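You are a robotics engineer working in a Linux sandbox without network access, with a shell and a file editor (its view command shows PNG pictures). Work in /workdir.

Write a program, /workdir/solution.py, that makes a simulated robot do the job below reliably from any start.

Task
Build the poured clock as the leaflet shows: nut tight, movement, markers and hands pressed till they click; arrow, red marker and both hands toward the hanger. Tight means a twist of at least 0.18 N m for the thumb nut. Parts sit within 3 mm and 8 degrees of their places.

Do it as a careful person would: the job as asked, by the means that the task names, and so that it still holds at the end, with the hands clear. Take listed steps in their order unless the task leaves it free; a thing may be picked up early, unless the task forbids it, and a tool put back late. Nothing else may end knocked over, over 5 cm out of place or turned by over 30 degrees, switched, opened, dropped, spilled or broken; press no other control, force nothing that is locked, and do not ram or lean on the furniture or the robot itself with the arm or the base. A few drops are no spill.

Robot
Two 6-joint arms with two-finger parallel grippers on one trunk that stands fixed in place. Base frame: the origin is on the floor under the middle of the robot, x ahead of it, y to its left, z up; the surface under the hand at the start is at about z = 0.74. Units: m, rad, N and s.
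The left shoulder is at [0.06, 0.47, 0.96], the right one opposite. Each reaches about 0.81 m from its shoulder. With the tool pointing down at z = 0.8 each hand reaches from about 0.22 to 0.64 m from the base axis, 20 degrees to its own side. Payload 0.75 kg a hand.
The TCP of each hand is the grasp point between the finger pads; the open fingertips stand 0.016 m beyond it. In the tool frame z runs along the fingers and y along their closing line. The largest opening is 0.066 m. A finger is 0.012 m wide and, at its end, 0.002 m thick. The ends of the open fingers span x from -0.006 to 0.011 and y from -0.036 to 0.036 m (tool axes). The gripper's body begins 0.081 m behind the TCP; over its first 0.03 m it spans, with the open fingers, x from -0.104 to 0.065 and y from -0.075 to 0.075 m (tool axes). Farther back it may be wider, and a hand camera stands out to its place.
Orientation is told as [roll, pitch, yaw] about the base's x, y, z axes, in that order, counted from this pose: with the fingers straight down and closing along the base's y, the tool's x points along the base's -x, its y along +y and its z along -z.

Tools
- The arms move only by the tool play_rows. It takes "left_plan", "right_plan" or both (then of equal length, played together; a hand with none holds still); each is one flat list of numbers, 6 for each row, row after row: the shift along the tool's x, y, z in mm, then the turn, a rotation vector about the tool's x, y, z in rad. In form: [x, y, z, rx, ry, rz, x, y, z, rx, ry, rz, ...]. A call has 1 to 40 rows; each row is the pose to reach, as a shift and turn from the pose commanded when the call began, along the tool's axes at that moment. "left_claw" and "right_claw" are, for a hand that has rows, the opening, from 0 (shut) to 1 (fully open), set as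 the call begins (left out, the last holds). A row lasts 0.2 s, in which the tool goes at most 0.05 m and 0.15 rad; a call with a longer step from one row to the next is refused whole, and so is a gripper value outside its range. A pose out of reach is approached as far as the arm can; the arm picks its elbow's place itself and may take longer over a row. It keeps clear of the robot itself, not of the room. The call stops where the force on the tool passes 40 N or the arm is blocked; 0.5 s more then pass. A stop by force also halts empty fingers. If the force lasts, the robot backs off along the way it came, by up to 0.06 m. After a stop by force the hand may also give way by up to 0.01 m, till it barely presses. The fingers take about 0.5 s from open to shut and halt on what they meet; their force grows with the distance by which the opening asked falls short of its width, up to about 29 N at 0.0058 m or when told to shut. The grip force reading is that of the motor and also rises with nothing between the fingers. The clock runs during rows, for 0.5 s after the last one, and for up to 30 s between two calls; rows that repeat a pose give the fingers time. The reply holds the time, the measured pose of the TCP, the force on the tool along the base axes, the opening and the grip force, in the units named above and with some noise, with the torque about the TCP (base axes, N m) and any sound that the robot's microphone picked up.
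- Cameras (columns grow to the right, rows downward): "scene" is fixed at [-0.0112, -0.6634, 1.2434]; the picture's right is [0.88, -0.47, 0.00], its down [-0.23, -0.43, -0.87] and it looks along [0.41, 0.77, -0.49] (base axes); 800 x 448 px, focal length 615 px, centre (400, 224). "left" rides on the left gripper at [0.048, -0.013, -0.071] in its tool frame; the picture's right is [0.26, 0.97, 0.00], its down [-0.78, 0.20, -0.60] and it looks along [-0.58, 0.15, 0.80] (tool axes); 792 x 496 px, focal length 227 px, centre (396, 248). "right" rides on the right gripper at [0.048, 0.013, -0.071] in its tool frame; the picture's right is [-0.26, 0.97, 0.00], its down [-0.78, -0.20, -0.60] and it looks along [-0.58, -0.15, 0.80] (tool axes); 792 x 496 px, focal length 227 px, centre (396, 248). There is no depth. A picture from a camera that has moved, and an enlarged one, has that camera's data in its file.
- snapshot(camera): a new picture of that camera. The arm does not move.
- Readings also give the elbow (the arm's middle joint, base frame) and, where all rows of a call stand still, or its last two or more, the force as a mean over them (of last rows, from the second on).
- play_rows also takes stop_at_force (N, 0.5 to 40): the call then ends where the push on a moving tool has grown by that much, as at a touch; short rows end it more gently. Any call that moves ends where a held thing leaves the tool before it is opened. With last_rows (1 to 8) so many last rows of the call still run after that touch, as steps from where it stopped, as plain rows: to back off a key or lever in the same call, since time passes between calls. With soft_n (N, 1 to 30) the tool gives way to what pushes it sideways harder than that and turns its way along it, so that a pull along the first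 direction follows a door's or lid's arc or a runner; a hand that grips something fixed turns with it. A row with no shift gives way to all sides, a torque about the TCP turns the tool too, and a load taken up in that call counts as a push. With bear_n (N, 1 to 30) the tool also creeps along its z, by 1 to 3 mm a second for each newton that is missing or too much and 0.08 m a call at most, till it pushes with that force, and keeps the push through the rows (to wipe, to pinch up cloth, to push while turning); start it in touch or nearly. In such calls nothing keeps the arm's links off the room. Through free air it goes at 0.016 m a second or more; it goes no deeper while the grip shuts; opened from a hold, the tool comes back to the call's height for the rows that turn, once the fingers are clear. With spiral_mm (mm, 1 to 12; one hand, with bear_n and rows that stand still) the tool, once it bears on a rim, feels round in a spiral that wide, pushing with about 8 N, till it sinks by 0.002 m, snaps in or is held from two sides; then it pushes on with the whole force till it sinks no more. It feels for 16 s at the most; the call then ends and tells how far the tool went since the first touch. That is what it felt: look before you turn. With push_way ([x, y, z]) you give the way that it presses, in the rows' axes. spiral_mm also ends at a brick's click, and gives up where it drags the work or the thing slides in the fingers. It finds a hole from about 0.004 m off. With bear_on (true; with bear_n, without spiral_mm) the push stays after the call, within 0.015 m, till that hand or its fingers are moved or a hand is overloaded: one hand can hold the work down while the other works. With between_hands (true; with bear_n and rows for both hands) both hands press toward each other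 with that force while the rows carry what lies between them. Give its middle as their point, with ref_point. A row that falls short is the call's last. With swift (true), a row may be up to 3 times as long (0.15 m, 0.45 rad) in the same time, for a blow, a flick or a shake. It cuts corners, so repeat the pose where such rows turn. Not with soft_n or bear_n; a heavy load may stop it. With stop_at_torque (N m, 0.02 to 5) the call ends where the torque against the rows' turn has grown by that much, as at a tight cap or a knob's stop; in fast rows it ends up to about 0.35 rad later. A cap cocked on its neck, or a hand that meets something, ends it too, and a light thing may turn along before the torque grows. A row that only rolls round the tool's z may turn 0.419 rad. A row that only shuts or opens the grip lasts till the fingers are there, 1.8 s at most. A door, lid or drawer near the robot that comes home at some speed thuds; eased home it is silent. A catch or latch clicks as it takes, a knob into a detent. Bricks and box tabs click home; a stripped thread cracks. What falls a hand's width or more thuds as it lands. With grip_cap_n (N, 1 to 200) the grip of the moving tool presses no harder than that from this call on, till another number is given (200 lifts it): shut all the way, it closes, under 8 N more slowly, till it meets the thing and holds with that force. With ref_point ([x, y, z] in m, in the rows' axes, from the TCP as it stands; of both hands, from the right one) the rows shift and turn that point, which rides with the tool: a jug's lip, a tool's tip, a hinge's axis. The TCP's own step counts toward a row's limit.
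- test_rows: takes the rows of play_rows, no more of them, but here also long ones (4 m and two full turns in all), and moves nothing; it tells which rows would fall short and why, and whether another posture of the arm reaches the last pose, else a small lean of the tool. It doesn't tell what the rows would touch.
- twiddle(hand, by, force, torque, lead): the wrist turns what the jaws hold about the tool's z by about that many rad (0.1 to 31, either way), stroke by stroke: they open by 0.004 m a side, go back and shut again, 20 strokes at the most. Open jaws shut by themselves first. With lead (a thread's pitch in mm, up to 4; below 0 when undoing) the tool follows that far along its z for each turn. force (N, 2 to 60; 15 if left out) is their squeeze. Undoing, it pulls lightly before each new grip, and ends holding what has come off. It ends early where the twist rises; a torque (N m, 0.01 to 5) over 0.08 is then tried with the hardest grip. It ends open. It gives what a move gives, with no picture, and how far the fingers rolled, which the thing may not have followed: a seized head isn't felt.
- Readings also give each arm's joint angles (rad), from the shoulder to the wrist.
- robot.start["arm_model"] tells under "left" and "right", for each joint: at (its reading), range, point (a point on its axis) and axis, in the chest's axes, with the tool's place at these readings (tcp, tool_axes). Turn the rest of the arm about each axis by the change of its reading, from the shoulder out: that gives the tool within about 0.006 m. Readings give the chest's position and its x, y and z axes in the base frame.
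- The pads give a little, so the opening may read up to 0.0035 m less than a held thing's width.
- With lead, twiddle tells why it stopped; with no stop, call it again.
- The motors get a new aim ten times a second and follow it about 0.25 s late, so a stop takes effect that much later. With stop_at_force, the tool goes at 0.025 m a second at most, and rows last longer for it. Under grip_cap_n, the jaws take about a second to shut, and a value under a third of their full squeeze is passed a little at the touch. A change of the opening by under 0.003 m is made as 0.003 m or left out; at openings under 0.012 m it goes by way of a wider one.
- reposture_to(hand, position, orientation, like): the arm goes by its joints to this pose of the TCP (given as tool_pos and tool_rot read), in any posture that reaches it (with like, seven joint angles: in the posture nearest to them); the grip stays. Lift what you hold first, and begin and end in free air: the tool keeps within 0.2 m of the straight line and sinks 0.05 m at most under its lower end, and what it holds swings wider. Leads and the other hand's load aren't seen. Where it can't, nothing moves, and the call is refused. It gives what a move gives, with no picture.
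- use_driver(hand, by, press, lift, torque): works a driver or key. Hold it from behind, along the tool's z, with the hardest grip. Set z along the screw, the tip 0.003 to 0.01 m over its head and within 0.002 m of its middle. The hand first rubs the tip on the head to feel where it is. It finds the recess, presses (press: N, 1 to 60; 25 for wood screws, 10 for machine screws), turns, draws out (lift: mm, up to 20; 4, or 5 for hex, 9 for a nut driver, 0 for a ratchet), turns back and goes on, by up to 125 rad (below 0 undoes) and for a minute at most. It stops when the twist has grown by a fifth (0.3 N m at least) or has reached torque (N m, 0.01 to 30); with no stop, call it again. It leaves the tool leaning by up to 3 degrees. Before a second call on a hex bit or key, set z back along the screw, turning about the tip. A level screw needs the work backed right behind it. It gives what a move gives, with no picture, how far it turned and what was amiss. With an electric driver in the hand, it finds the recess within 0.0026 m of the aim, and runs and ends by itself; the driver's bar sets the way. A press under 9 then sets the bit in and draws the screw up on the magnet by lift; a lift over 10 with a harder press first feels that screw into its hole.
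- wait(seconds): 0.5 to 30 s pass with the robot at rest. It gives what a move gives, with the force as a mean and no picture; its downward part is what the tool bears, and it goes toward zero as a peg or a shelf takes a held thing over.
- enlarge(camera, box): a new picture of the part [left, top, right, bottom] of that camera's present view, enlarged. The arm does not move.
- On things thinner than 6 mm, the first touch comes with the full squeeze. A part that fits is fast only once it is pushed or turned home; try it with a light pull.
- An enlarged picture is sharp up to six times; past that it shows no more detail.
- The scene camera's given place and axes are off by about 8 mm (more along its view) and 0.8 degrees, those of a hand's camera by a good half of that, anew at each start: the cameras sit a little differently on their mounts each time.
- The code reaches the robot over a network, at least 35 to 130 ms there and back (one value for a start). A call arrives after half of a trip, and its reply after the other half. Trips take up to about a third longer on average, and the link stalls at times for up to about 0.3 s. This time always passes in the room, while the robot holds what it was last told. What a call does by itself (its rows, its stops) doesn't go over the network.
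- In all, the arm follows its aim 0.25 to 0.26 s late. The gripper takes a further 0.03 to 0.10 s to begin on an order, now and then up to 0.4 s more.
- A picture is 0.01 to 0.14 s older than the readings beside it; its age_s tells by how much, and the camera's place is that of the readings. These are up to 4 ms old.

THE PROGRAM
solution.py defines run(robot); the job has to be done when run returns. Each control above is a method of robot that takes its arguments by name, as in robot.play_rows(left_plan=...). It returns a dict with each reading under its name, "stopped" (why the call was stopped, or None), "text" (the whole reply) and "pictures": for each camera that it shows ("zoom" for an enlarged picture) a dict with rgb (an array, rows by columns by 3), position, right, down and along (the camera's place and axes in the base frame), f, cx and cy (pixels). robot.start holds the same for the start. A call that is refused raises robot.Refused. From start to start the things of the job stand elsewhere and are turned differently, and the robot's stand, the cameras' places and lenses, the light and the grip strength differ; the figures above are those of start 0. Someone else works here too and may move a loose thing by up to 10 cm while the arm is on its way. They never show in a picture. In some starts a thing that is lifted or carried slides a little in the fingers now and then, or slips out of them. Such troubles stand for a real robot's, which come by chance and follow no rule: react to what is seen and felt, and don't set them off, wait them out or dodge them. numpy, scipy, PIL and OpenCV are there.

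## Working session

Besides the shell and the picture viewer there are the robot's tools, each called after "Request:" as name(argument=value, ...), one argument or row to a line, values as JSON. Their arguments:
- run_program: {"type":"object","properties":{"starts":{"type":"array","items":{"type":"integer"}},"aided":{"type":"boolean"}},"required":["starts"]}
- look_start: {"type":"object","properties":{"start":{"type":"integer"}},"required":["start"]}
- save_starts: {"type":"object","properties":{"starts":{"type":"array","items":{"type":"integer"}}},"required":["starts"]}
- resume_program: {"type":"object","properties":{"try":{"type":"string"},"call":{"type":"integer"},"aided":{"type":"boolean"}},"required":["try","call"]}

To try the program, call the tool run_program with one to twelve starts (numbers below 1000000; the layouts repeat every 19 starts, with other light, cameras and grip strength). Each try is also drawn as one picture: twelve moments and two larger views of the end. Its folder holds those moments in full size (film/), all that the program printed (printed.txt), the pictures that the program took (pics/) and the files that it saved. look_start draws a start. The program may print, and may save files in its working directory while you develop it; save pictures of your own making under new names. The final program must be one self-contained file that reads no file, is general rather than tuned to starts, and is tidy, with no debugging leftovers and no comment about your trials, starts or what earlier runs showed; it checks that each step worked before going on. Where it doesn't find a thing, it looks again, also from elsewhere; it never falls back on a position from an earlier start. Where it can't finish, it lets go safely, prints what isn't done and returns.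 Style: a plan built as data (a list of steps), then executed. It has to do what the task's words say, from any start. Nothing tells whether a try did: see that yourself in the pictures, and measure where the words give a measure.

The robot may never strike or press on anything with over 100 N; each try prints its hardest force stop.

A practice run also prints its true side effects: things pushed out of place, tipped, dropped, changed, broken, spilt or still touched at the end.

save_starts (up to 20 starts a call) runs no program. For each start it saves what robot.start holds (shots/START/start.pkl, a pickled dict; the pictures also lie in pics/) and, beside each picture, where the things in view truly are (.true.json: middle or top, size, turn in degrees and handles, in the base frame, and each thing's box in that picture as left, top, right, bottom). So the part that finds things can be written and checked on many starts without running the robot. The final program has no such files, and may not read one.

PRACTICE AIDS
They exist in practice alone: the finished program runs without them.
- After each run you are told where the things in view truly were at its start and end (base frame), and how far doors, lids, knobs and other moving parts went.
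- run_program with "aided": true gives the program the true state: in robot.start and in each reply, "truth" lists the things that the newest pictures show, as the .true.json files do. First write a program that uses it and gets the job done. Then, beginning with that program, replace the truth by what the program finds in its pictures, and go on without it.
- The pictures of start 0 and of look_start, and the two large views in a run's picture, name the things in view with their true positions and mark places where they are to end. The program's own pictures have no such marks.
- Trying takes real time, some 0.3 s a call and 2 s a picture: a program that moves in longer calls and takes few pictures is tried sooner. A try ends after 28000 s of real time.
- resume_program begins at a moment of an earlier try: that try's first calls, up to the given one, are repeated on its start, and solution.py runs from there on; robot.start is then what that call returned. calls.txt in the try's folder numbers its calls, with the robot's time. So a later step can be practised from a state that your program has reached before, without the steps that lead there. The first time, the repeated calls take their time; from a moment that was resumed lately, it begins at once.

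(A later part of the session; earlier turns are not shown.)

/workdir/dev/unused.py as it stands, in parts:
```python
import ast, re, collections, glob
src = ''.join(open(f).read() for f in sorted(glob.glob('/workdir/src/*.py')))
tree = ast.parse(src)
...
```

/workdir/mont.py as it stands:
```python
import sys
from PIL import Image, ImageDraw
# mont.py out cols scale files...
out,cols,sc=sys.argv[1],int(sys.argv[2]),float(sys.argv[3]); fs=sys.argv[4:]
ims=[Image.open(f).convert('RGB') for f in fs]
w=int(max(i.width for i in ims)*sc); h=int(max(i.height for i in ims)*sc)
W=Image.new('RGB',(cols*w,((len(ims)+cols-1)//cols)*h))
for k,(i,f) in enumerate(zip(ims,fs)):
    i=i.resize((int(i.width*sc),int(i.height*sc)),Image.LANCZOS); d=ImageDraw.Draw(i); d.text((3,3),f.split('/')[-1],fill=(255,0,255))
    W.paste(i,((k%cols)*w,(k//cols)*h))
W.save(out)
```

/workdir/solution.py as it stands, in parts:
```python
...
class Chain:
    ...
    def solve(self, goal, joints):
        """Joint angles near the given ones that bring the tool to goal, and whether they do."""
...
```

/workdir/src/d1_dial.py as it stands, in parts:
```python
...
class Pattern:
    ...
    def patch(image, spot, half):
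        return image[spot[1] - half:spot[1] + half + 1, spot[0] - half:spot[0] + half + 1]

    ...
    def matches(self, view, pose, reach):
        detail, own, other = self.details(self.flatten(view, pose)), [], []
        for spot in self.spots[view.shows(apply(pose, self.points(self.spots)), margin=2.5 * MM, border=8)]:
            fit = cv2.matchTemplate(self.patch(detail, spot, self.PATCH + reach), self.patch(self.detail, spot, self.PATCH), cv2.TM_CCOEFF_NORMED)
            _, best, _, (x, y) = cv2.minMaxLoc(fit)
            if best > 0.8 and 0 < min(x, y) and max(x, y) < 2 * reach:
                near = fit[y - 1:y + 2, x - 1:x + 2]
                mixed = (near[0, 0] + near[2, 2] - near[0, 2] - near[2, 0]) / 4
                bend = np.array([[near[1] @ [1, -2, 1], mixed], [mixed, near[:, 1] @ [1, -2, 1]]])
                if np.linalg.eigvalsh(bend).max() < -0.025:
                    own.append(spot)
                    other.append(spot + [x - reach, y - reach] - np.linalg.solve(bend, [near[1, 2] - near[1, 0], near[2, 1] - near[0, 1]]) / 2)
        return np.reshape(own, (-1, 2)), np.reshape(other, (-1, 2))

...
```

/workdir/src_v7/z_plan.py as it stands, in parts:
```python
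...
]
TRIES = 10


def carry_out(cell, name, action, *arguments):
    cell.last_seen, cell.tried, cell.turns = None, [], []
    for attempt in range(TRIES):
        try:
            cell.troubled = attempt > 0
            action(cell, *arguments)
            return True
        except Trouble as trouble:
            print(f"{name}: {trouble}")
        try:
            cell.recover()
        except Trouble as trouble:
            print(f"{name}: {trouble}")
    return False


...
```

Request:
resume_program(
  try="042_start52",
  call=576,
  aided=true,
)

```text
start 52: the program ran to its end; ended at 900 s after 62 calls; force stops 0; side effects: none; picture: runs/046_start52/film.png
truly, at the start (base frame, m): clock case middle [0.437, 0.128, 0.753], turned -14.0 degrees; poured dial middle [0.507, 0.392, 0.792], turned -101.0 degrees; rubber washer middle [0.499, -0.067, 0.754], turned 88.0 degrees; clock movement middle [0.352, 0.421, 0.771], turned -101.0 degrees; thumb nut middle [0.583, -0.077, 0.748], turned -41.0 degrees; twelve marker middle [0.341, -0.162, 0.75], turned 88.0 degrees; hour marker middle [0.389, -0.216, 0.75], turned 88.0 degrees; hour marker middle [0.344, -0.058, 0.75], turned 88.0 degrees; quarter marker middle [0.392, -0.112, 0.75], turned 88.0 degrees; hour marker middle [0.441, -0.166, 0.75], turned 88.0 degrees; hour marker middle [0.339, -0.214, 0.75], turned 88.0 degrees; quarter marker middle [0.444, -0.062, 0.75], turned 88.0 degrees; hour marker middle [0.342, -0.11, 0.75], turned 88.0 degrees; hour marker middle [0.391, -0.164, 0.75], turned 88.0 degrees; quarter marker middle [0.439, -0.218, 0.75], turned 88.0 degrees; hour marker middle [0.394, -0.06, 0.75], turned 88.0 degrees
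truly, at the end (base frame, m): clock case middle [0.357, 0.101, 0.753], turned -63.0 degrees; poured dial middle [0.336, 0.089, 0.77], turned -63.0 degrees; rubber washer middle [0.336, 0.091, 0.774], turned 84.0 degrees; clock movement middle [0.331, 0.088, 0.775], turned -63.0 degrees; thumb nut middle [0.336, 0.09, 0.78], turned -52.0 degrees; twelve marker middle [0.405, 0.124, 0.778], turned 51.0 degrees; hour marker middle [0.331, 0.012, 0.778], turned 91.0 degrees; hour marker middle [0.34, 0.167, 0.778], turned 178.0 degrees; quarter marker middle [0.266, 0.054, 0.778], turned 120.0 degrees; hour marker middle [0.293, 0.024, 0.778], turned 69.0 degrees; hour marker middle [0.401, 0.047, 0.778], turned 40.0 degrees; quarter marker middle [0.301, 0.159, 0.778], turned 78.0 degrees; hour marker middle [0.378, 0.155, 0.778], turned -176.0 degrees; hour marker middle [0.414, 0.085, 0.778], turned 58.0 degrees; quarter marker middle [0.371, 0.02, 0.778], turned 90.0 degrees; hour marker middle [0.27, 0.132, 0.778], turned 88.0 degrees
[585] press on the hour hand: the hour hand has turned in the fingers
[638] end; sim 900 real 165 s
```

```bash
cd /workdir && cut -c1-190 runs/046_start52/log.txt
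```

```text
[576 0s] ==== STEP 21 press on the hour hand
[576 0s]    hold right pitch 24 first 10 last 37 cost 1.9
[579 809s]    located [ 507.6 -145.8  745.5] h-1.1 t0.0 moved [ 3.4  1.2 -3. ] | true quarter marker [0.367, 0.02] h178 t0 z[0.772, 0.783]
[583 813s]    take [ 0.1 -0.1 -0.4] mm [-0.5  0.3 -0.1] deg F[-1.3, 0.0, -0.3] w16.3
[585 816s]     refit [-0.6  0.1 -0.4] mm [-0.3  0.2 -0.8] deg q0.90 n64
[585 816s]    AIM hour hand turned -28.0 clear 0.2
[585 816s] >>>> press on the hour hand: the hour hand has turned in the fingers
[591 825s]    recovered
[594 830s]     dial [330.3  83.8 769.7] h24.4 t0.4 | [-0.4  0.5 -1.9] mm [ 0.4 -0.1 -1.6] deg n359
[596 832s]     dial [330.3  84.5 769.9] h24.6 t0.3 | [0.  0.6 0.1] mm [-0.1  0.1  0.1] deg n251
[596 832s]    spot hour hand None q0.18 
[599 839s]    survey [ 0.5076 -0.1458  0.744 ] [('hour han', 506, -142, 750, 0), ('minute h', 506, -210, 744, 0), ('white ma', 692, -28, 745, 0)]
[599 839s]    hold right pitch 24 first -40 last 29 cost 2.8
[602 846s]    located [ 507.4 -142.5  745.8] h-44.7 t0.0 moved [ 0.8  0.4 -4.5] | true quarter marker [0.367, 0.02] h178 t0 z[0.772, 0.783]
[607 851s]    take [-0.4 -0.3  0.1] mm [-0.2  0.5 -0.1] deg F[0.6, 0.6, -0.5] w16.7
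[609 854s]     refit [-0.4  0.3 -0.1] mm [0.2 0.3 1.8] deg q0.76 n65
[609 854s]    AIM hour hand turned -18.0 clear 3.7
[609 854s]     dial [330.3  83.7 771.8] h26.3 t0.2 | [ 0.  -0.7  1.9] mm [-0.1 -0.1  1.7] deg n197
[610 856s]       lined    [ 0.5  1.4 14.8] tilt 0.5 h-0.5 F[3.1, 12.5, -0.8] w16.7
[611 857s]       lower 4  [-0.1  0.5  4.8] tilt 0.1 h0.0 F[-0.7, 0.8, 3.3] w16.7
[611 857s]     PECK hour hand True
[612 858s]    !! play_rows snap None
[612 858s]       push 20  [-0.6  0.   0.9] tilt 0.8 h-0.2 F[0.4, 1.1, -2.9] w16.7
[617 867s]     dial [330.9  82.8 769.5] h24.9 t0.3 | [ 0.6 -1.  -2.3] mm [ 0.3  0.  -1.3] deg n353
[617 867s]    HAND hour hand amiss 4.0 clear 4.5
[617 867s] ==== STEP 22 press on the minute hand
[617 867s]    hold right pitch 20 first 0 last 26 cost 2.1
[622 875s]    located [ 506.9 -211.   745.6] h-1.0 t0.0 moved [ 0.2 -0.3  1.4] | true quarter marker [0.369, 0.02] h179 t0 z[0.772, 0.783]
[625 878s]    take [-0.   0.8 -0.4] mm [0.  0.2 0.1] deg F[4.1, 3.4, 0.1] w12.9
[627 881s]     refit [-0.8  0.2 -0.5] mm [-0.1 -2.   0.8] deg q0.54 n51
[627 881s]    AIM minute hand turned 8.0 clear 2.5
[627 881s]     dial [331.4  82.8 772. ] h26.7 t0.1 | [ 0.5 -0.   2.5] mm [-0.2 -0.   1.8] deg n189
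[629 884s]       lined    [-0.2  0.2  8.3] tilt 0.8 h0.2 F[-4.9, -9.2, -0.2] w12.9
[630 885s]       lower 4  [-0.2  0.9  5.7] tilt 0.8 h0.2 F[-0.1, 0.8, 6.1] w12.9
[631 886s]       push 8   [-1.5 -0.2  2. ] tilt 1.3 h-0.2 F[-2.6, -7.2, 7.5] w12.9
[631 886s]     PECK minute hand True
[632 888s]    !! play_rows snap None
[632 888s]       push 20  [-1.  -0.7  0.9] tilt 1.8 h-0.5 F[-1.1, -2.3, -3.8] w12.9
[637 896s]     dial [331.7  81.8 769.8] h25.8 t0.3 | [ 0.4 -1.  -2.2] mm [ 0.3  0.  -0.9] deg n338
[637 896s]    HAND minute hand amiss -2.0 clear 5.6
[638 900s] >>>> end; sim 900 real 165 s
```

```bash
cd /workdir && python3 - <<'E'
def sub(p, a, b, n=1):
    p='/workdir/'+p; s=open(p).read(); assert s.count(a)==n, (p, a, s.count(a)); open(p,'w').write(s.replace(a,b))
sub('src/z_plan.py', '''TRIES = 10
''', '''TRIES = 10
# A fit to a useless picture can also fail in its arithmetic.
SETBACKS = (Trouble, ValueError, IndexError, cv2.error)
''')
sub('src/z_plan.py', 'except Trouble as trouble:', 'except SETBACKS as trouble:', 2)
sub('src/d1_dial.py', '''            fit = cv2.matchTemplate(self.patch(detail, spot, self.PATCH + reach), self.patch(self.detail, spot, self.PATCH), cv2.TM_CCOEFF_NORMED)
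''', '''            around, known = self.patch(detail, spot, self.PATCH + reach), self.patch(self.detail, spot, self.PATCH)
            fit = cv2.matchTemplate(around, known, cv2.TM_CCOEFF_NORMED)
''')
sub('src/d1_dial.py', '''                    own.append(spot)
                    other.append(spot + [x - reach, y - reach] - np.linalg.solve(bend, [near[1, 2] - near[1, 0], near[2, 1] - near[0, 1]]) / 2)
''', '''                    slope = np.array([near[1, 2] - near[1, 0], near[2, 1] - near[0, 1]]) / 2
                    own.append(spot)
                    other.append(spot + [x - reach, y - reach] - np.linalg.solve(bend, slope))
''')
E
python3 dev/unused.py; ./build.sh; grep -n -i -E "open\(|pickle|truth|aided|start [0-9]|trial|debug" solution.py; cp -r src src_v8; cp solution.py solution_clean_v8.py
```

```text
unused arg is_brass lighter
unused arg is_red lighter
always given best_heading cap
always given best_heading degrees
always given play opening
longest line 140 0
2202 solution.py
```

Request:
run_program(
  starts=[64,65,66,67,68,69,70,71,72,73,74,75],
  aided=false,
)

```text
start 64: the program ran to its end; ended at 806 s after 609 calls; force stops 0; side effects: none; picture: runs/047_start64/film.png
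truly, at the start (base frame, m): clock case middle [0.4, 0.126, 0.753], turned -55.0 degrees; poured dial middle [0.457, 0.434, 0.792], turned -77.0 degrees; rubber washer middle [0.447, -0.09, 0.754], turned 90.0 degrees; clock movement middle [0.303, 0.397, 0.771], turned -77.0 degrees; thumb nut middle [0.572, -0.064, 0.744], turned -118.0 degrees; twelve marker middle [0.292, -0.191, 0.75], turned 90.0 degrees; hour marker middle [0.342, -0.243, 0.75], turned 90.0 degrees; hour marker middle [0.292, -0.087, 0.75], turned 90.0 degrees; quarter marker middle [0.342, -0.139, 0.75], turned 90.0 degrees; hour marker middle [0.392, -0.191, 0.75], turned 90.0 degrees; hour marker middle [0.292, -0.243, 0.75], turned 90.0 degrees; quarter marker middle [0.392, -0.087, 0.75], turned 90.0 degrees; hour marker middle [0.292, -0.139, 0.75], turned 90.0 degrees; hour marker middle [0.342, -0.191, 0.75], turned 90.0 degrees; quarter marker middle [0.392, -0.243, 0.75], turned 90.0 degrees; hour marker middle [0.342, -0.087, 0.75], turned 90.0 degrees
truly, at the end (base frame, m): clock case middle [0.332, 0.086, 0.753], turned -58.0 degrees; poured dial middle [0.312, 0.073, 0.769], turned -57.0 degrees; rubber washer middle [0.312, 0.073, 0.774], turned 81.0 degrees; clock movement middle [0.308, 0.071, 0.775], turned -58.0 degrees; thumb nut middle [0.312, 0.073, 0.78], turned -177.0 degrees; twelve marker middle [0.378, 0.115, 0.778], turned 64.0 degrees; hour marker middle [0.316, -0.005, 0.778], turned 83.0 degrees; hour marker middle [0.308, 0.151, 0.778], turned 143.0 degrees; quarter marker middle [0.246, 0.031, 0.778], turned 112.0 degrees; hour marker middle [0.276, 0.003, 0.778], turned 80.0 degrees; hour marker middle [0.381, 0.037, 0.778], turned 32.0 degrees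; quarter marker middle [0.27, 0.138, 0.778], turned 71.0 degrees; hour marker middle [0.348, 0.142, 0.778], turned 157.0 degrees; hour marker middle [0.39, 0.076, 0.778], turned 60.0 degrees; quarter marker middle [0.354, 0.007, 0.778], turned 113.0 degrees; hour marker middle [0.243, 0.108, 0.778], turned 90.0 degrees
tighten the thumb nut: the nut slides out of the fingers
The clock is built.

start 65: the program ran to its end; ended at 779 s after 606 calls; force stops 0; side effects: none; picture: runs/047_start65/film.png
truly, at the start (base frame, m): clock case middle [0.464, 0.209, 0.753], turned -33.0 degrees; poured dial middle [0.442, 0.489, 0.792], turned -99.0 degrees; rubber washer middle [0.444, 0.005, 0.754], turned 87.0 degrees; clock movement middle [0.285, 0.514, 0.771], turned -99.0 degrees; thumb nut middle [0.625, -0.067, 0.744], turned -152.0 degrees; twelve marker middle [0.284, -0.088, 0.75], turned 87.0 degrees; hour marker middle [0.331, -0.142, 0.75], turned 87.0 degrees; hour marker middle [0.289, 0.016, 0.75], turned 87.0 degrees; quarter marker middle [0.336, -0.039, 0.75], turned 87.0 degrees; hour marker middle [0.383, -0.093, 0.75], turned 87.0 degrees; hour marker middle [0.281, -0.14, 0.75], turned 87.0 degrees; quarter marker middle [0.389, 0.011, 0.75], turned 87.0 degrees; hour marker middle [0.286, -0.036, 0.75], turned 87.0 degrees; hour marker middle [0.334, -0.091, 0.75], turned 87.0 degrees; quarter marker middle [0.381, -0.145, 0.75], turned 87.0 degrees; hour marker middle [0.339, 0.013, 0.75], turned 87.0 degrees
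truly, at the end (base frame, m): clock case middle [0.35, 0.178, 0.753], turned -65.0 degrees; poured dial middle [0.329, 0.167, 0.77], turned -64.0 degrees; rubber washer middle [0.329, 0.168, 0.774], turned 85.0 degrees; clock movement middle [0.324, 0.166, 0.775], turned -65.0 degrees; thumb nut middle [0.329, 0.168, 0.78], turned -167.0 degrees; twelve marker middle [0.399, 0.201, 0.778], turned 107.0 degrees; hour marker middle [0.394, 0.123, 0.778], turned 66.0 degrees; quarter marker middle [0.259, 0.133, 0.778], turned 83.0 degrees; hour marker middle [0.286, 0.102, 0.778], turned 45.0 degrees; hour marker middle [0.324, 0.089, 0.778], turned 74.0 degrees; quarter marker middle [0.295, 0.237, 0.778], turned 144.0 degrees; hour marker middle [0.373, 0.232, 0.778], turned 85.0 degrees; hour marker middle [0.407, 0.162, 0.778], turned 123.0 degrees; quarter marker middle [0.364, 0.097, 0.778], turned 126.0 degrees; hour marker middle [0.335, 0.245, 0.778], turned 108.0 degrees; hour marker middle [0.251, 0.172, 0.778], turned 55.0 degrees
press on the hour hand: the hour hand has turned in the fingers
press on the minute hand: the minute hand has turned in the fingers
The clock is built.

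start 66: the program ran to its end; ended at 759 s after 549 calls; force stops 0; side effects: none; picture: runs/047_start66/film.png
truly, at the start (base frame, m): clock case middle [0.413, 0.138, 0.753], turned -113.0 degrees; poured dial middle [0.464, 0.422, 0.792], turned -83.0 degrees; rubber washer middle [0.447, -0.09, 0.754], turned 90.0 degrees; clock movement middle [0.307, 0.403, 0.771], turned -83.0 degrees; thumb nut middle [0.671, -0.161, 0.744], turned 158.0 degrees; twelve marker middle [0.292, -0.191, 0.75], turned 90.0 degrees; hour marker middle [0.342, -0.243, 0.75], turned 90.0 degrees; hour marker middle [0.292, -0.087, 0.75], turned 90.0 degrees; quarter marker middle [0.342, -0.139, 0.75], turned 90.0 degrees; hour marker middle [0.392, -0.191, 0.75], turned 90.0 degrees; hour marker middle [0.292, -0.243, 0.75], turned 90.0 degrees; quarter marker middle [0.392, -0.087, 0.75], turned 90.0 degrees; hour marker middle [0.292, -0.139, 0.75], turned 90.0 degrees; hour marker middle [0.342, -0.191, 0.75], turned 90.0 degrees; quarter marker middle [0.392, -0.243, 0.75], turned 90.0 degrees; hour marker middle [0.342, -0.087, 0.75], turned 90.0 degrees
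truly, at the end (base frame, m): clock case middle [0.347, 0.066, 0.753], turned -62.0 degrees; poured dial middle [0.327, 0.054, 0.769], turned -61.0 degrees; rubber washer middle [0.326, 0.055, 0.774], turned 103.0 degrees; clock movement middle [0.322, 0.052, 0.775], turned -61.0 degrees; thumb nut middle [0.326, 0.055, 0.78], turned 147.0 degrees; twelve marker middle [0.395, 0.092, 0.778], turned 52.0 degrees; hour marker middle [0.394, 0.014, 0.778], turned 52.0 degrees; hour marker middle [0.26, 0.094, 0.778], turned 88.0 degrees; quarter marker middle [0.259, 0.016, 0.778], turned 111.0 degrees; hour marker middle [0.287, -0.013, 0.778], turned 81.0 degrees; hour marker middle [0.326, -0.024, 0.778], turned 90.0 degrees; quarter marker middle [0.289, 0.122, 0.778], turned 73.0 degrees; hour marker middle [0.367, 0.121, 0.778], turned 161.0 degrees; hour marker middle [0.405, 0.053, 0.778], turned 50.0 degrees; quarter marker middle [0.365, -0.014, 0.778], turned 92.0 degrees; hour marker middle [0.328, 0.132, 0.778], turned 152.0 degrees
tighten the thumb nut: the nut slides out of the fingers
The clock is built.

start 67: the program ran to its end; ended at 875 s after 661 calls; force stops 0; side effects: none; picture: runs/047_start67/film.png
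truly, at the start (base frame, m): clock case middle [0.494, 0.025, 0.753], turned 16.0 degrees; poured dial middle [0.514, 0.312, 0.792], turned -85.0 degrees; rubber washer middle [0.497, -0.19, 0.754], turned 90.0 degrees; clock movement middle [0.356, 0.299, 0.771], turned -85.0 degrees; thumb nut middle [0.72, -0.243, 0.744], turned -125.0 degrees; twelve marker middle [0.342, -0.291, 0.75], turned 90.0 degrees; hour marker middle [0.392, -0.343, 0.75], turned 90.0 degrees; hour marker middle [0.342, -0.187, 0.75], turned 90.0 degrees; quarter marker middle [0.392, -0.239, 0.75], turned 90.0 degrees; hour marker middle [0.442, -0.291, 0.75], turned 90.0 degrees; hour marker middle [0.342, -0.343, 0.75], turned 90.0 degrees; quarter marker middle [0.442, -0.187, 0.75], turned 90.0 degrees; hour marker middle [0.342, -0.239, 0.75], turned 90.0 degrees; hour marker middle [0.392, -0.291, 0.75], turned 90.0 degrees; quarter marker middle [0.442, -0.343, 0.75], turned 90.0 degrees; hour marker middle [0.392, -0.187, 0.75], turned 90.0 degrees
truly, at the end (base frame, m): clock case middle [0.338, -0.024, 0.753], turned -64.0 degrees; poured dial middle [0.317, -0.035, 0.77], turned -64.0 degrees; rubber washer middle [0.316, -0.034, 0.774], turned 78.0 degrees; clock movement middle [0.313, -0.036, 0.775], turned -63.0 degrees; thumb nut middle [0.317, -0.034, 0.78], turned 168.0 degrees; twelve marker middle [0.387, -0.001, 0.778], turned 48.0 degrees; hour marker middle [0.311, -0.113, 0.778], turned 91.0 degrees; hour marker middle [0.322, 0.043, 0.778], turned 66.0 degrees; quarter marker middle [0.247, -0.069, 0.778], turned 140.0 degrees; hour marker middle [0.273, -0.1, 0.778], turned 91.0 degrees; hour marker middle [0.381, -0.079, 0.778], turned 92.0 degrees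; quarter marker middle [0.283, 0.035, 0.778], turned 89.0 degrees; hour marker middle [0.36, 0.03, 0.778], turned 51.0 degrees; hour marker middle [0.239, -0.029, 0.778], turned 159.0 degrees; quarter marker middle [0.351, -0.105, 0.778], turned 90.0 degrees; hour marker middle [0.252, 0.009, 0.778], turned 90.0 degrees
lay the dial on the case: stopped in row 5 (left hand): the held thing left the tool; the commanded pose is now the measured one
press on the white marker at 7: the white marker is no longer where it was
press on the hour hand: the hour hand has turned in the fingers
press on the minute hand: the minute hand has turned in the fingers
The clock is built.

start 68: the program ran to its end; ended at 743 s after 552 calls; force stops 0; side effects: none; picture: runs/047_start68/film.png
truly, at the start (base frame, m): clock case middle [0.466, 0.062, 0.753], turned 82.0 degrees; poured dial middle [0.46, 0.442, 0.792], turned -81.0 degrees; rubber washer middle [0.452, -0.127, 0.754], turned 85.0 degrees; clock movement middle [0.304, 0.417, 0.771], turned -81.0 degrees; thumb nut middle [0.6, -0.14, 0.744], turned -91.0 degrees; twelve marker middle [0.288, -0.213, 0.75], turned 85.0 degrees; hour marker middle [0.333, -0.269, 0.75], turned 85.0 degrees; hour marker middle [0.298, -0.109, 0.75], turned 85.0 degrees; quarter marker middle [0.343, -0.166, 0.75], turned 85.0 degrees; hour marker middle [0.388, -0.222, 0.75], turned 85.0 degrees; hour marker middle [0.283, -0.265, 0.75], turned 85.0 degrees; quarter marker middle [0.397, -0.119, 0.75], turned 85.0 degrees; hour marker middle [0.293, -0.161, 0.75], turned 85.0 degrees; hour marker middle [0.338, -0.218, 0.75], turned 85.0 degrees; quarter marker middle [0.383, -0.274, 0.75], turned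 85.0 degrees; hour marker middle [0.347, -0.114, 0.75], turned 85.0 degrees
truly, at the end (base frame, m): clock case middle [0.355, 0.045, 0.753], turned -58.0 degrees; poured dial middle [0.335, 0.032, 0.77], turned -57.0 degrees; rubber washer middle [0.335, 0.033, 0.774], turned 87.0 degrees; clock movement middle [0.331, 0.03, 0.775], turned -58.0 degrees; thumb nut middle [0.335, 0.033, 0.78], turned -69.0 degrees; twelve marker middle [0.401, 0.074, 0.778], turned 36.0 degrees; hour marker middle [0.339, -0.046, 0.778], turned 86.0 degrees; hour marker middle [0.331, 0.11, 0.778], turned 155.0 degrees; quarter marker middle [0.27, -0.01, 0.778], turned 85.0 degrees; hour marker middle [0.3, -0.037, 0.778], turned 76.0 degrees; hour marker middle [0.405, -0.003, 0.778], turned 166.0 degrees; quarter marker middle [0.293, 0.098, 0.778], turned 77.0 degrees; hour marker middle [0.371, 0.102, 0.778], turned 34.0 degrees; hour marker middle [0.413, 0.036, 0.778], turned 45.0 degrees; quarter marker middle [0.378, -0.033, 0.778], turned 86.0 degrees; hour marker middle [0.266, 0.068, 0.778], turned 104.0 degrees
The clock is built.

start 69: the program ran to its end; ended at 1283 s after 1165 calls; force stops 0; side effects: none; picture: runs/047_start69/film.png
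truly, at the start (base frame, m): clock case middle [0.343, 0.195, 0.753], turned 71.0 degrees; poured dial middle [0.447, 0.474, 0.792], turned -100.0 degrees; rubber washer middle [0.439, -0.027, 0.754], turned 96.0 degrees; clock movement middle [0.291, 0.5, 0.771], turned -100.0 degrees; thumb nut middle [0.531, -0.196, 0.748], turned -109.0 degrees; twelve marker middle [0.296, -0.145, 0.75], turned 96.0 degrees; hour marker middle [0.351, -0.191, 0.75], turned 96.0 degrees; hour marker middle [0.284, -0.041, 0.75], turned 96.0 degrees; quarter marker middle [0.34, -0.087, 0.75], turned 96.0 degrees; hour marker middle [0.395, -0.134, 0.75], turned 96.0 degrees; hour marker middle [0.302, -0.196, 0.75], turned 96.0 degrees; quarter marker middle [0.384, -0.03, 0.75], turned 96.0 degrees; hour marker middle [0.29, -0.093, 0.75], turned 96.0 degrees; hour marker middle [0.345, -0.139, 0.75], turned 96.0 degrees; quarter marker middle [0.401, -0.185, 0.75], turned 96.0 degrees; hour marker middle [0.334, -0.036, 0.75], turned 96.0 degrees
truly, at the end (base frame, m): clock case middle [0.284, 0.073, 0.753], turned -23.0 degrees; poured dial middle [0.346, 0.137, 0.762], turned -43.0 degrees; rubber washer middle [0.436, -0.05, 0.754], turned 100.0 degrees; clock movement middle [0.273, 0.047, 0.775], turned -23.0 degrees; twelve marker middle [0.302, -0.177, 0.75], turned 100.0 degrees; hour marker middle [0.361, -0.219, 0.75], turned 100.0 degrees; hour marker middle [0.284, -0.074, 0.75], turned 100.0 degrees; quarter marker middle [0.342, -0.117, 0.75], turned 101.0 degrees; hour marker middle [0.4, -0.159, 0.75], turned 100.0 degrees; hour marker middle [0.311, -0.228, 0.75], turned 100.0 degrees; quarter marker middle [0.382, -0.057, 0.75], turned 100.0 degrees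; hour marker middle [0.293, -0.125, 0.75], turned 100.0 degrees; hour marker middle [0.351, -0.168, 0.75], turned 100.0 degrees; quarter marker middle [0.41, -0.21, 0.75], turned 100.0 degrees; hour marker middle [0.333, -0.065, 0.75], turned 100.0 degrees; hour marker middle [0.391, -0.108, 0.75], turned 100.0 degrees
lay the dial on the case: stopped in row 4 (left hand): the held thing left the tool; the commanded pose is now the measured one
lay the dial on the case: stopped in row 31 (left hand): the arm was blocked (arm near the robot's body); the commanded pose is now the measured one
lay the dial on the case: the dial does not go over the spindle
solution.py:584: RuntimeWarning: divide by zero encountered in log
  if motion is None or agree.sum() < 6 or abs(np.log(length(motion[:, 0]))) > 0.3:
lay the dial on the case: the dial does not go over the spindle
lay the dial on the case: the dial does not go over the spindle
lay the dial on the case: the dial does not go over the spindle
lay the dial on the case: the dial does not go over the spindle
lay the dial on the case: the dial does not go over the spindle
lay the dial on the case: the dial does not go over the spindle
lay the dial on the case: stopped in row 17 (left hand): the held thing left the tool; the commanded pose is now the measured one
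Not done: lay the dial on the case; bring the arms into line; slip on the washer; slip on the thumb nut; tighten the thumb nut; press on the red marker; press on the brass marker at 9; press on the brass marker at 6; press on the brass marker at 3; press on the white marker at 10; press on the white marker at 8; press on the white marker at 11; press on the white marker at 7; press on the white marker at 1; press on the white marker at 5; press on the white marker at 2; press on the white marker at 4; press on the hour hand; press on the minute hand

start 70: the program ran to its end; ended at 929 s after 744 calls; force stops 0; side effects: none; picture: runs/047_start70/film.png
truly, at the start (base frame, m): clock case middle [0.377, -0.021, 0.753], turned -107.0 degrees; poured dial middle [0.467, 0.319, 0.792], turned -84.0 degrees; rubber washer middle [0.436, -0.195, 0.754], turned 92.0 degrees; clock movement middle [0.309, 0.304, 0.771], turned -84.0 degrees; thumb nut middle [0.567, -0.21, 0.744], turned 38.0 degrees; twelve marker middle [0.286, -0.303, 0.75], turned 92.0 degrees; hour marker middle [0.338, -0.353, 0.75], turned 92.0 degrees; hour marker middle [0.281, -0.199, 0.75], turned 92.0 degrees; quarter marker middle [0.333, -0.249, 0.75], turned 92.0 degrees; hour marker middle [0.386, -0.298, 0.75], turned 92.0 degrees; hour marker middle [0.288, -0.355, 0.75], turned 92.0 degrees; quarter marker middle [0.381, -0.195, 0.75], turned 92.0 degrees; hour marker middle [0.283, -0.251, 0.75], turned 92.0 degrees; hour marker middle [0.336, -0.301, 0.75], turned 92.0 degrees; quarter marker middle [0.388, -0.35, 0.75], turned 92.0 degrees; hour marker middle [0.331, -0.197, 0.75], turned 92.0 degrees
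truly, at the end (base frame, m): clock case middle [0.352, -0.005, 0.753], turned -63.0 degrees; poured dial middle [0.331, -0.016, 0.769], turned -63.0 degrees; rubber washer middle [0.331, -0.015, 0.774], turned 113.0 degrees; clock movement middle [0.327, -0.018, 0.775], turned -63.0 degrees; thumb nut middle [0.331, -0.015, 0.78], turned 34.0 degrees; twelve marker middle [0.401, 0.02, 0.778], turned 41.0 degrees; hour marker middle [0.397, -0.058, 0.778], turned 93.0 degrees; hour marker middle [0.266, 0.027, 0.778], turned 94.0 degrees; quarter marker middle [0.262, -0.051, 0.778], turned 121.0 degrees; hour marker middle [0.289, -0.081, 0.778], turned 92.0 degrees; hour marker middle [0.327, -0.094, 0.778], turned 90.0 degrees; quarter marker middle [0.296, 0.054, 0.778], turned 94.0 degrees; hour marker middle [0.253, -0.012, 0.778], turned 94.0 degrees; hour marker middle [0.409, -0.02, 0.778], turned 54.0 degrees; quarter marker middle [0.367, -0.085, 0.778], turned 91.0 degrees; hour marker middle [0.335, 0.062, 0.778], turned 52.0 degrees
lay the dial on the case: stopped in row 5 (left hand): the held thing left the tool; the commanded pose is now the measured one
lay the dial on the case: stopped in row 5 (left hand): the held thing left the tool; the commanded pose is now the measured one
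press on the white marker at 11: the white marker is no longer where it was
press on the hour hand: the hour hand has turned in the fingers
The clock is built.

start 71: the program ran to its end; ended at 778 s after 569 calls; force stops 0; side effects: none; picture: runs/047_start71/film.png
truly, at the start (base frame, m): clock case middle [0.437, 0.128, 0.753], turned -14.0 degrees; poured dial middle [0.507, 0.392, 0.792], turned -101.0 degrees; rubber washer middle [0.499, -0.067, 0.754], turned 88.0 degrees; clock movement middle [0.352, 0.421, 0.771], turned -101.0 degrees; thumb nut middle [0.583, -0.077, 0.748], turned -41.0 degrees; twelve marker middle [0.341, -0.162, 0.75], turned 88.0 degrees; hour marker middle [0.389, -0.216, 0.75], turned 88.0 degrees; hour marker middle [0.344, -0.058, 0.75], turned 88.0 degrees; quarter marker middle [0.392, -0.112, 0.75], turned 88.0 degrees; hour marker middle [0.441, -0.166, 0.75], turned 88.0 degrees; hour marker middle [0.339, -0.214, 0.75], turned 88.0 degrees; quarter marker middle [0.444, -0.062, 0.75], turned 88.0 degrees; hour marker middle [0.342, -0.11, 0.75], turned 88.0 degrees; hour marker middle [0.391, -0.164, 0.75], turned 88.0 degrees; quarter marker middle [0.439, -0.218, 0.75], turned 88.0 degrees; hour marker middle [0.394, -0.06, 0.75], turned 88.0 degrees
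truly, at the end (base frame, m): clock case middle [0.359, 0.099, 0.753], turned -56.0 degrees; poured dial middle [0.339, 0.086, 0.77], turned -56.0 degrees; rubber washer middle [0.339, 0.086, 0.774], turned 98.0 degrees; clock movement middle [0.335, 0.083, 0.775], turned -56.0 degrees; thumb nut middle [0.339, 0.086, 0.78], turned -24.0 degrees; twelve marker middle [0.404, 0.129, 0.778], turned 63.0 degrees; hour marker middle [0.344, 0.008, 0.778], turned 89.0 degrees; hour marker middle [0.334, 0.163, 0.778], turned 156.0 degrees; quarter marker middle [0.274, 0.042, 0.778], turned 114.0 degrees; hour marker middle [0.304, 0.016, 0.778], turned 78.0 degrees; hour marker middle [0.409, 0.051, 0.778], turned 39.0 degrees; quarter marker middle [0.296, 0.15, 0.778], turned 83.0 degrees; hour marker middle [0.373, 0.156, 0.778], turned 160.0 degrees; hour marker middle [0.417, 0.091, 0.778], turned 60.0 degrees; quarter marker middle [0.382, 0.021, 0.778], turned 93.0 degrees; hour marker middle [0.269, 0.12, 0.778], turned 93.0 degrees
The clock is built.

start 72: the program ran to its end; ended at 939 s after 594 calls; force stops 0; side effects: none; picture: runs/047_start72/film.png
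truly, at the start (base frame, m): clock case middle [0.399, 0.116, 0.753], turned 25.0 degrees; poured dial middle [0.459, 0.39, 0.792], turned -86.0 degrees; rubber washer middle [0.449, -0.083, 0.754], turned 91.0 degrees; clock movement middle [0.301, 0.379, 0.771], turned -86.0 degrees; thumb nut middle [0.505, -0.111, 0.748], turned -165.0 degrees; twelve marker middle [0.297, -0.188, 0.75], turned 91.0 degrees; hour marker middle [0.348, -0.238, 0.75], turned 91.0 degrees; hour marker middle [0.294, -0.084, 0.75], turned 91.0 degrees; quarter marker middle [0.345, -0.134, 0.75], turned 91.0 degrees; hour marker middle [0.397, -0.185, 0.75], turned 91.0 degrees; hour marker middle [0.298, -0.24, 0.75], turned 91.0 degrees; quarter marker middle [0.394, -0.081, 0.75], turned 91.0 degrees; hour marker middle [0.295, -0.136, 0.75], turned 91.0 degrees; hour marker middle [0.347, -0.186, 0.75], turned 91.0 degrees; quarter marker middle [0.398, -0.237, 0.75], turned 91.0 degrees; hour marker middle [0.344, -0.082, 0.75], turned 91.0 degrees
truly, at the end (base frame, m): clock case middle [0.352, 0.081, 0.753], turned -63.0 degrees; poured dial middle [0.331, 0.07, 0.769], turned -63.0 degrees; rubber washer middle [0.331, 0.07, 0.774], turned 85.0 degrees; clock movement middle [0.326, 0.068, 0.775], turned -63.0 degrees; thumb nut middle [0.331, 0.07, 0.78], turned 180.0 degrees; twelve marker middle [0.4, 0.106, 0.778], turned 52.0 degrees; hour marker middle [0.348, -0.238, 0.75], turned 91.0 degrees; hour marker middle [0.266, 0.113, 0.778], turned 74.0 degrees; quarter marker middle [0.262, 0.035, 0.778], turned 114.0 degrees; hour marker middle [0.397, -0.185, 0.75], turned 91.0 degrees; hour marker middle [0.298, -0.24, 0.75], turned 91.0 degrees; quarter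 marker middle [0.296, 0.14, 0.778], turned 174.0 degrees; hour marker middle [0.373, 0.136, 0.778], turned 150.0 degrees; hour marker middle [0.403, 0.061, 0.78], turned 46.0 degrees; quarter marker middle [0.367, 0.001, 0.778], turned 93.0 degrees; hour marker middle [0.335, 0.148, 0.778], turned 157.0 degrees
press on the brass marker at 9: the brass marker is no longer where it was
press on the white marker at 1: the white marker is not in its place
press on the white marker at 1: the white marker is no longer where it was
press on the white marker at 1: the white marker is no longer where it was
press on the white marker at 1: the white marker is no longer where it was
press on the white marker at 1: the white marker is no longer where it was
press on the white marker at 1: the white marker is no longer where it was
press on the white marker at 1: the white marker is no longer where it was
press on the white marker at 1: the white marker is no longer where it was
press on the white marker at 1: the white marker is no longer where it was
press on the white marker at 1: the white marker is no longer where it was
Not done: press on the white marker at 1; press on the white marker at 5; press on the white marker at 2; press on the white marker at 4; press on the hour hand; press on the minute hand

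start 73: the program ran to its end; ended at 801 s after 579 calls; force stops 0; side effects: none; picture: runs/047_start73/film.png
truly, at the start (base frame, m): clock case middle [0.393, 0.017, 0.753], turned -83.0 degrees; poured dial middle [0.466, 0.374, 0.792], turned -95.0 degrees; rubber washer middle [0.447, -0.14, 0.754], turned 90.0 degrees; clock movement middle [0.309, 0.389, 0.771], turned -95.0 degrees; thumb nut middle [0.575, -0.115, 0.744], turned 90.0 degrees; twelve marker middle [0.292, -0.241, 0.75], turned 90.0 degrees; hour marker middle [0.342, -0.293, 0.75], turned 90.0 degrees; hour marker middle [0.292, -0.137, 0.75], turned 90.0 degrees; quarter marker middle [0.342, -0.189, 0.75], turned 90.0 degrees; hour marker middle [0.392, -0.241, 0.75], turned 90.0 degrees; hour marker middle [0.292, -0.293, 0.75], turned 90.0 degrees; quarter marker middle [0.392, -0.137, 0.75], turned 90.0 degrees; hour marker middle [0.292, -0.189, 0.75], turned 90.0 degrees; hour marker middle [0.342, -0.241, 0.75], turned 90.0 degrees; quarter marker middle [0.392, -0.293, 0.75], turned 90.0 degrees; hour marker middle [0.342, -0.137, 0.75], turned 90.0 degrees
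truly, at the end (base frame, m): clock case middle [0.351, 0.025, 0.753], turned -58.0 degrees; poured dial middle [0.331, 0.012, 0.769], turned -58.0 degrees; rubber washer middle [0.33, 0.013, 0.774], turned 90.0 degrees; clock movement middle [0.327, 0.01, 0.775], turned -58.0 degrees; thumb nut middle [0.331, 0.012, 0.78], turned 85.0 degrees; twelve marker middle [0.397, 0.054, 0.778], turned 39.0 degrees; hour marker middle [0.295, -0.057, 0.778], turned 80.0 degrees; hour marker middle [0.334, -0.066, 0.778], turned 91.0 degrees; quarter marker middle [0.265, -0.029, 0.778], turned 89.0 degrees; hour marker middle [0.409, 0.015, 0.778], turned 60.0 degrees; hour marker middle [0.4, -0.024, 0.778], turned 28.0 degrees; quarter marker middle [0.289, 0.078, 0.778], turned 90.0 degrees; hour marker middle [0.262, 0.049, 0.778], turned 88.0 degrees; hour marker middle [0.253, 0.009, 0.778], turned 90.0 degrees; quarter marker middle [0.372, -0.054, 0.778], turned 90.0 degrees; hour marker middle [0.328, 0.09, 0.778], turned 52.0 degrees
The clock is built.

start 74: the program ran to its end; ended at 755 s after 580 calls; force stops 0; side effects: none; picture: runs/047_start74/film.png
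truly, at the start (base frame, m): clock case middle [0.451, 0.099, 0.753], turned -108.0 degrees; poured dial middle [0.473, 0.342, 0.792], turned -89.0 degrees; rubber washer middle [0.492, -0.127, 0.754], turned 88.0 degrees; clock movement middle [0.315, 0.339, 0.771], turned -89.0 degrees; thumb nut middle [0.644, -0.147, 0.744], turned -69.0 degrees; twelve marker middle [0.334, -0.224, 0.75], turned 88.0 degrees; hour marker middle [0.383, -0.277, 0.75], turned 88.0 degrees; hour marker middle [0.337, -0.12, 0.75], turned 88.0 degrees; quarter marker middle [0.386, -0.173, 0.75], turned 88.0 degrees; hour marker middle [0.434, -0.227, 0.75], turned 88.0 degrees; hour marker middle [0.333, -0.276, 0.75], turned 88.0 degrees; quarter marker middle [0.437, -0.123, 0.75], turned 88.0 degrees; hour marker middle [0.336, -0.172, 0.75], turned 88.0 degrees; hour marker middle [0.384, -0.225, 0.75], turned 88.0 degrees; quarter marker middle [0.433, -0.279, 0.75], turned 88.0 degrees; hour marker middle [0.387, -0.121, 0.75], turned 88.0 degrees
truly, at the end (base frame, m): clock case middle [0.355, 0.036, 0.753], turned -61.0 degrees; poured dial middle [0.334, 0.024, 0.77], turned -60.0 degrees; rubber washer middle [0.334, 0.024, 0.774], turned 74.0 degrees; clock movement middle [0.331, 0.022, 0.775], turned -61.0 degrees; thumb nut middle [0.335, 0.024, 0.78], turned -101.0 degrees; twelve marker middle [0.402, 0.063, 0.778], turned 54.0 degrees; hour marker middle [0.334, -0.054, 0.778], turned 89.0 degrees; hour marker middle [0.334, 0.102, 0.778], turned 48.0 degrees; quarter marker middle [0.267, -0.015, 0.778], turned 123.0 degrees; hour marker middle [0.295, -0.044, 0.778], turned 80.0 degrees; hour marker middle [0.402, -0.015, 0.778], turned 32.0 degrees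; quarter marker middle [0.295, 0.091, 0.778], turned 100.0 degrees; hour marker middle [0.373, 0.091, 0.778], turned 49.0 degrees; hour marker middle [0.412, 0.024, 0.778], turned 45.0 degrees; quarter marker middle [0.373, -0.044, 0.778], turned 90.0 degrees; hour marker middle [0.267, 0.063, 0.778], turned 100.0 degrees
The clock is built.

start 75: the program ran to its end; ended at 732 s after 548 calls; force stops 0; side effects: none; picture: runs/047_start75/film.png
truly, at the start (base frame, m): clock case middle [0.418, 0.173, 0.753], turned 59.0 degrees; poured dial middle [0.513, 0.481, 0.792], turned -80.0 degrees; rubber washer middle [0.489, -0.087, 0.754], turned 90.0 degrees; clock movement middle [0.357, 0.455, 0.771], turned -80.0 degrees; thumb nut middle [0.547, -0.071, 0.748], turned 75.0 degrees; twelve marker middle [0.334, -0.188, 0.75], turned 90.0 degrees; hour marker middle [0.384, -0.24, 0.75], turned 90.0 degrees; hour marker middle [0.334, -0.084, 0.75], turned 90.0 degrees; quarter marker middle [0.384, -0.136, 0.75], turned 90.0 degrees; hour marker middle [0.434, -0.188, 0.75], turned 90.0 degrees; hour marker middle [0.334, -0.24, 0.75], turned 90.0 degrees; quarter marker middle [0.434, -0.084, 0.75], turned 90.0 degrees; hour marker middle [0.334, -0.136, 0.75], turned 90.0 degrees; hour marker middle [0.384, -0.188, 0.75], turned 90.0 degrees; quarter marker middle [0.434, -0.24, 0.75], turned 90.0 degrees; hour marker middle [0.384, -0.084, 0.75], turned 90.0 degrees
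truly, at the end (base frame, m): clock case middle [0.349, 0.075, 0.753], turned -73.0 degrees; poured dial middle [0.327, 0.068, 0.769], turned -72.0 degrees; rubber washer middle [0.326, 0.069, 0.774], turned 85.0 degrees; clock movement middle [0.322, 0.067, 0.775], turned -72.0 degrees; thumb nut middle [0.326, 0.068, 0.78], turned 81.0 degrees; twelve marker middle [0.401, 0.092, 0.778], turned 53.0 degrees; hour marker middle [0.311, -0.008, 0.778], turned 86.0 degrees; hour marker middle [0.343, 0.144, 0.778], turned 144.0 degrees; quarter marker middle [0.252, 0.044, 0.778], turned 121.0 degrees; hour marker middle [0.275, 0.01, 0.778], turned 69.0 degrees; hour marker middle [0.385, 0.016, 0.778], turned 152.0 degrees; quarter marker middle [0.302, 0.142, 0.778], turned 71.0 degrees; hour marker middle [0.379, 0.126, 0.778], turned 152.0 degrees; hour marker middle [0.403, 0.052, 0.778], turned 61.0 degrees; quarter marker middle [0.351, -0.006, 0.778], turned 91.0 degrees; hour marker middle [0.269, 0.12, 0.778], turned 81.0 degrees
The clock is built.
```

View /workdir/runs/047_start69/film.png

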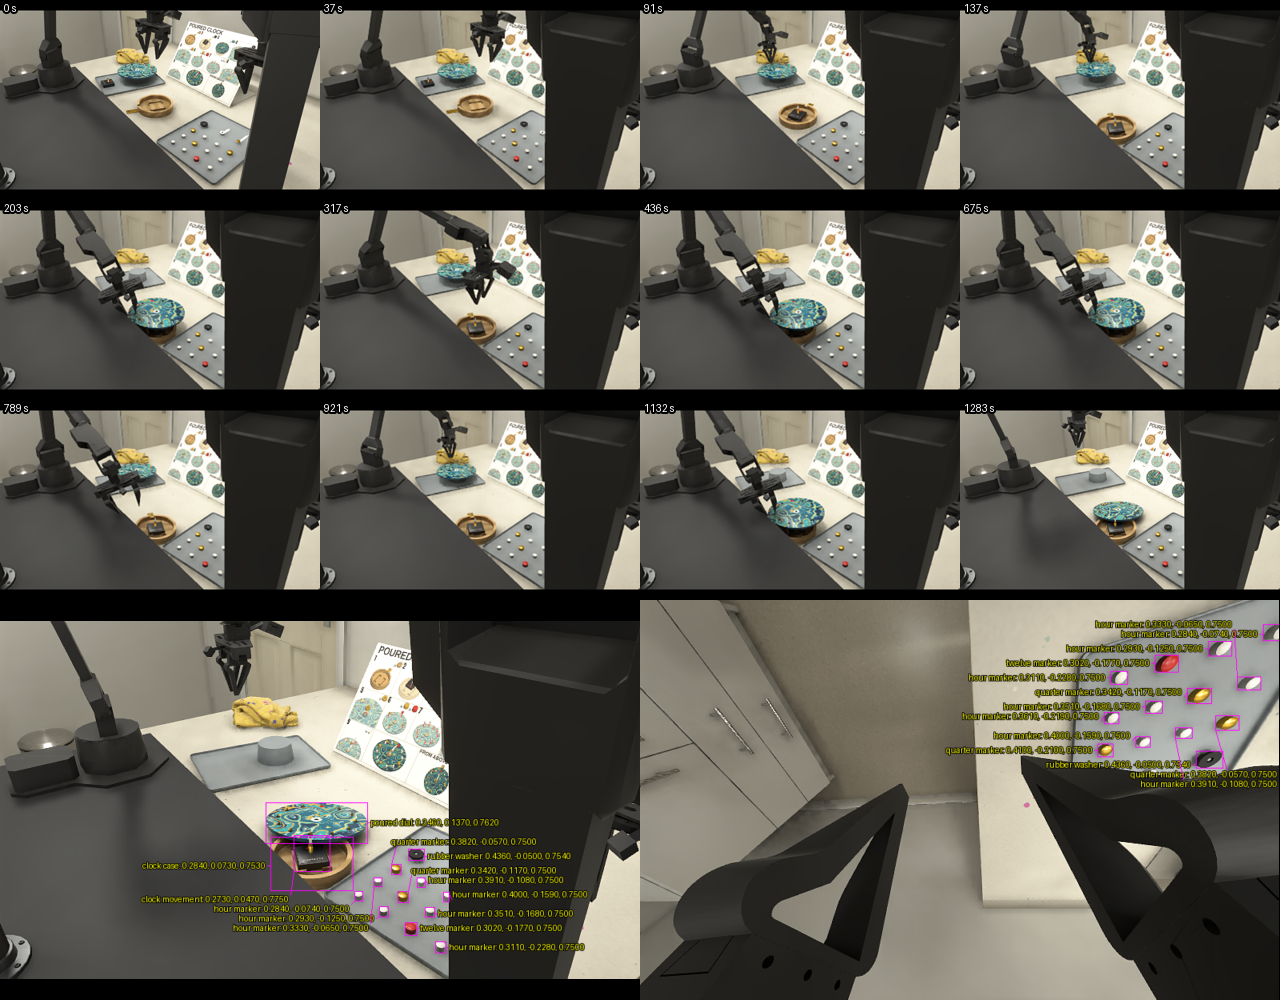

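```bash
cd /workdir && ls runs/047_start69 runs/047_start69/film; ls runs/047_start69/pics/*.png | sed 's/.*\///' | sort -n | head -70 | tr '\n' ' '; awk '$4!="play_rows"' runs/047_start69/calls.txt | head -80 | tr '\n' ';'
```

```text
runs/047_start69:
calls.txt
film
film.png
pics
printed.txt
solution.py

runs/047_start69/film:
00_0s.png
01_37s.png
02_91s.png
03_137s.png
04_203s.png
05_317s.png
06_436s.png
07_675s.png
08_789s.png
09_921s.png
10_1132s.png
11_1283s.png
000_left.png 000_right.png 000_scene.png 006_left.png 008_zoom.png 010_left.png 013_left.png 016_left.png 018_zoom.png 021_left.png 024_zoom.png 026_zoom.png 028_left.png 031_zoom.png 033_zoom.png 046_zoom.png 048_left.png 050_zoom.png 053_zoom.png 055_zoom.png 062_left.png 073_zoom.png 075_left.png 077_left.png 090_left.png 093_left.png 098_left.png 106_zoom.png 108_left.png 110_left.png 116_left.png 123_zoom.png 124_left.png 125_left.png 131_zoom.png 133_zoom.png 136_zoom.png 141_left.png 143_left.png 148_left.png 151_left.png 173_left.png 176_left.png 199_left.png 202_left.png 224_left.png 228_left.png 250_left.png 253_left.png 275_left.png 286_zoom.png 288_left.png 290_zoom.png 293_zoom.png 295_zoom.png 300_left.png 302_left.png 307_left.png 309_left.png 331_left.png 334_left.png 356_left.png 359_left.png 381_left.png 384_left.png 406_left.png 409_left.png 431_left.png 442_zoom.png 444_left.png 1 1.2 s reposture_to;3 4.1 s reposture_to;5 6.6 s snapshot;7 8.2 s enlarge;9 10.6 s snapshot;11 14.9 s snapshot;13 21.9 s snapshot;15 26.8 s enlarge;17 30.6 s snapshot;19 32.2 s enlarge;21 35.3 s enlarge;23 37.2 s snapshot;25 39.4 s enlarge;27 40.5 s enlarge;37 58.0 s enlarge;39 61.0 s snapshot;41 62.6 s enlarge;43 65.2 s enlarge;45 66.4 s enlarge;51 74.0 s snapshot;60 86.4 s enlarge;62 90.0 s snapshot;64 91.3 s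 snapshot;75 101.0 s snapshot;77 105.1 s snapshot;82 109.6 s snapshot;84 112.6 s reposture_to;88 122.0 s enlarge;90 126.3 s snapshot;92 127.7 s snapshot;97 133.0 s snapshot;103 143.2 s enlarge;104 143.3 s snapshot;105 143.5 s snapshot;107 151.1 s reposture_to;109 159.3 s enlarge;111 163.4 s enlarge;113 170.0 s enlarge;114 171.0 s reposture_to;117 181.8 s snapshot;119 183.2 s snapshot;124 188.0 s snapshot;126 193.0 s snapshot;127 194.2 s reposture_to;129 195.9 s reposture_to;131 197.6 s reposture_to;133 199.2 s reposture_to;135 200.9 s reposture_to;137 202.5 s reposture_to;139 204.3 s reposture_to;141 205.9 s reposture_to;143 207.6 s reposture_to;145 209.2 s reposture_to;147 210.2 s snapshot;148 211.3 s reposture_to;150 212.2 s snapshot;151 213.5 s reposture_to;153 215.2 s reposture_to;155 216.8 s reposture_to;157 218.5 s reposture_to;159 220.1 s reposture_to;161 221.8 s reposture_to;163 223.4 s reposture_to;165 225.1 s reposture_to;167 226.7 s reposture_to;169 228.4 s reposture_to;171 229.3 s snapshot;172 230.7 s reposture_to;174 231.7 s snapshot;175 232.8 s reposture_to;177 234.5 s reposture_to;179 236.2 s reposture_to;181 237.8 s reposture_to;183 239.5 s reposture_to;185 241.1 s reposture_to;187 242.8 s reposture_to;189 244.4 s reposture_to;191 246.1 s reposture_to;193 247.7 s reposture_to;195 248.6 s snapshot;
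```

```bash
cd /workdir && d=runs/047_start69/pics; python3 mont.py pics/m.png 4 0.55 $d/073_zoom.png $d/090_left.png $d/093_left.png $d/098_left.png $d/106_zoom.png $d/108_left.png $d/116_left.png $d/123_zoom.png $d/124_left.png $d/131_zoom.png $d/133_zoom.png $d/136_zoom.png $d/148_left.png $d/151_left.png $d/173_left.png $d/176_left.png; sed -n '74,114p' runs/047_start69/calls.txt | tr '\n' ';'
```

```text
74 100.9 s play_rows;75 101.0 s snapshot;76 105.0 s play_rows;77 105.1 s snapshot;78 106.7 s play_rows;79 107.5 s play_rows;80 108.3 s play_rows;81 109.5 s play_rows;82 109.6 s snapshot;83 111.8 s play_rows;84 112.6 s reposture_to;85 113.6 s play_rows;86 114.8 s play_rows;87 121.9 s play_rows;88 122.0 s enlarge;89 126.2 s play_rows;90 126.3 s snapshot;91 127.5 s play_rows;92 127.7 s snapshot;93 129.1 s play_rows;94 130.0 s play_rows;95 131.0 s play_rows;96 132.9 s play_rows;97 133.0 s snapshot;98 136.6 s play_rows;99 137.8 s play_rows;100 138.6 s play_rows;101 139.6 s play_rows;102 143.1 s play_rows;103 143.2 s enlarge;104 143.3 s snapshot;105 143.5 s snapshot;106 150.3 s play_rows;107 151.1 s reposture_to;108 159.2 s play_rows;109 159.3 s enlarge;110 163.3 s play_rows;111 163.4 s enlarge;112 169.9 s play_rows;113 170.0 s enlarge;114 171.0 s reposture_to;
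```

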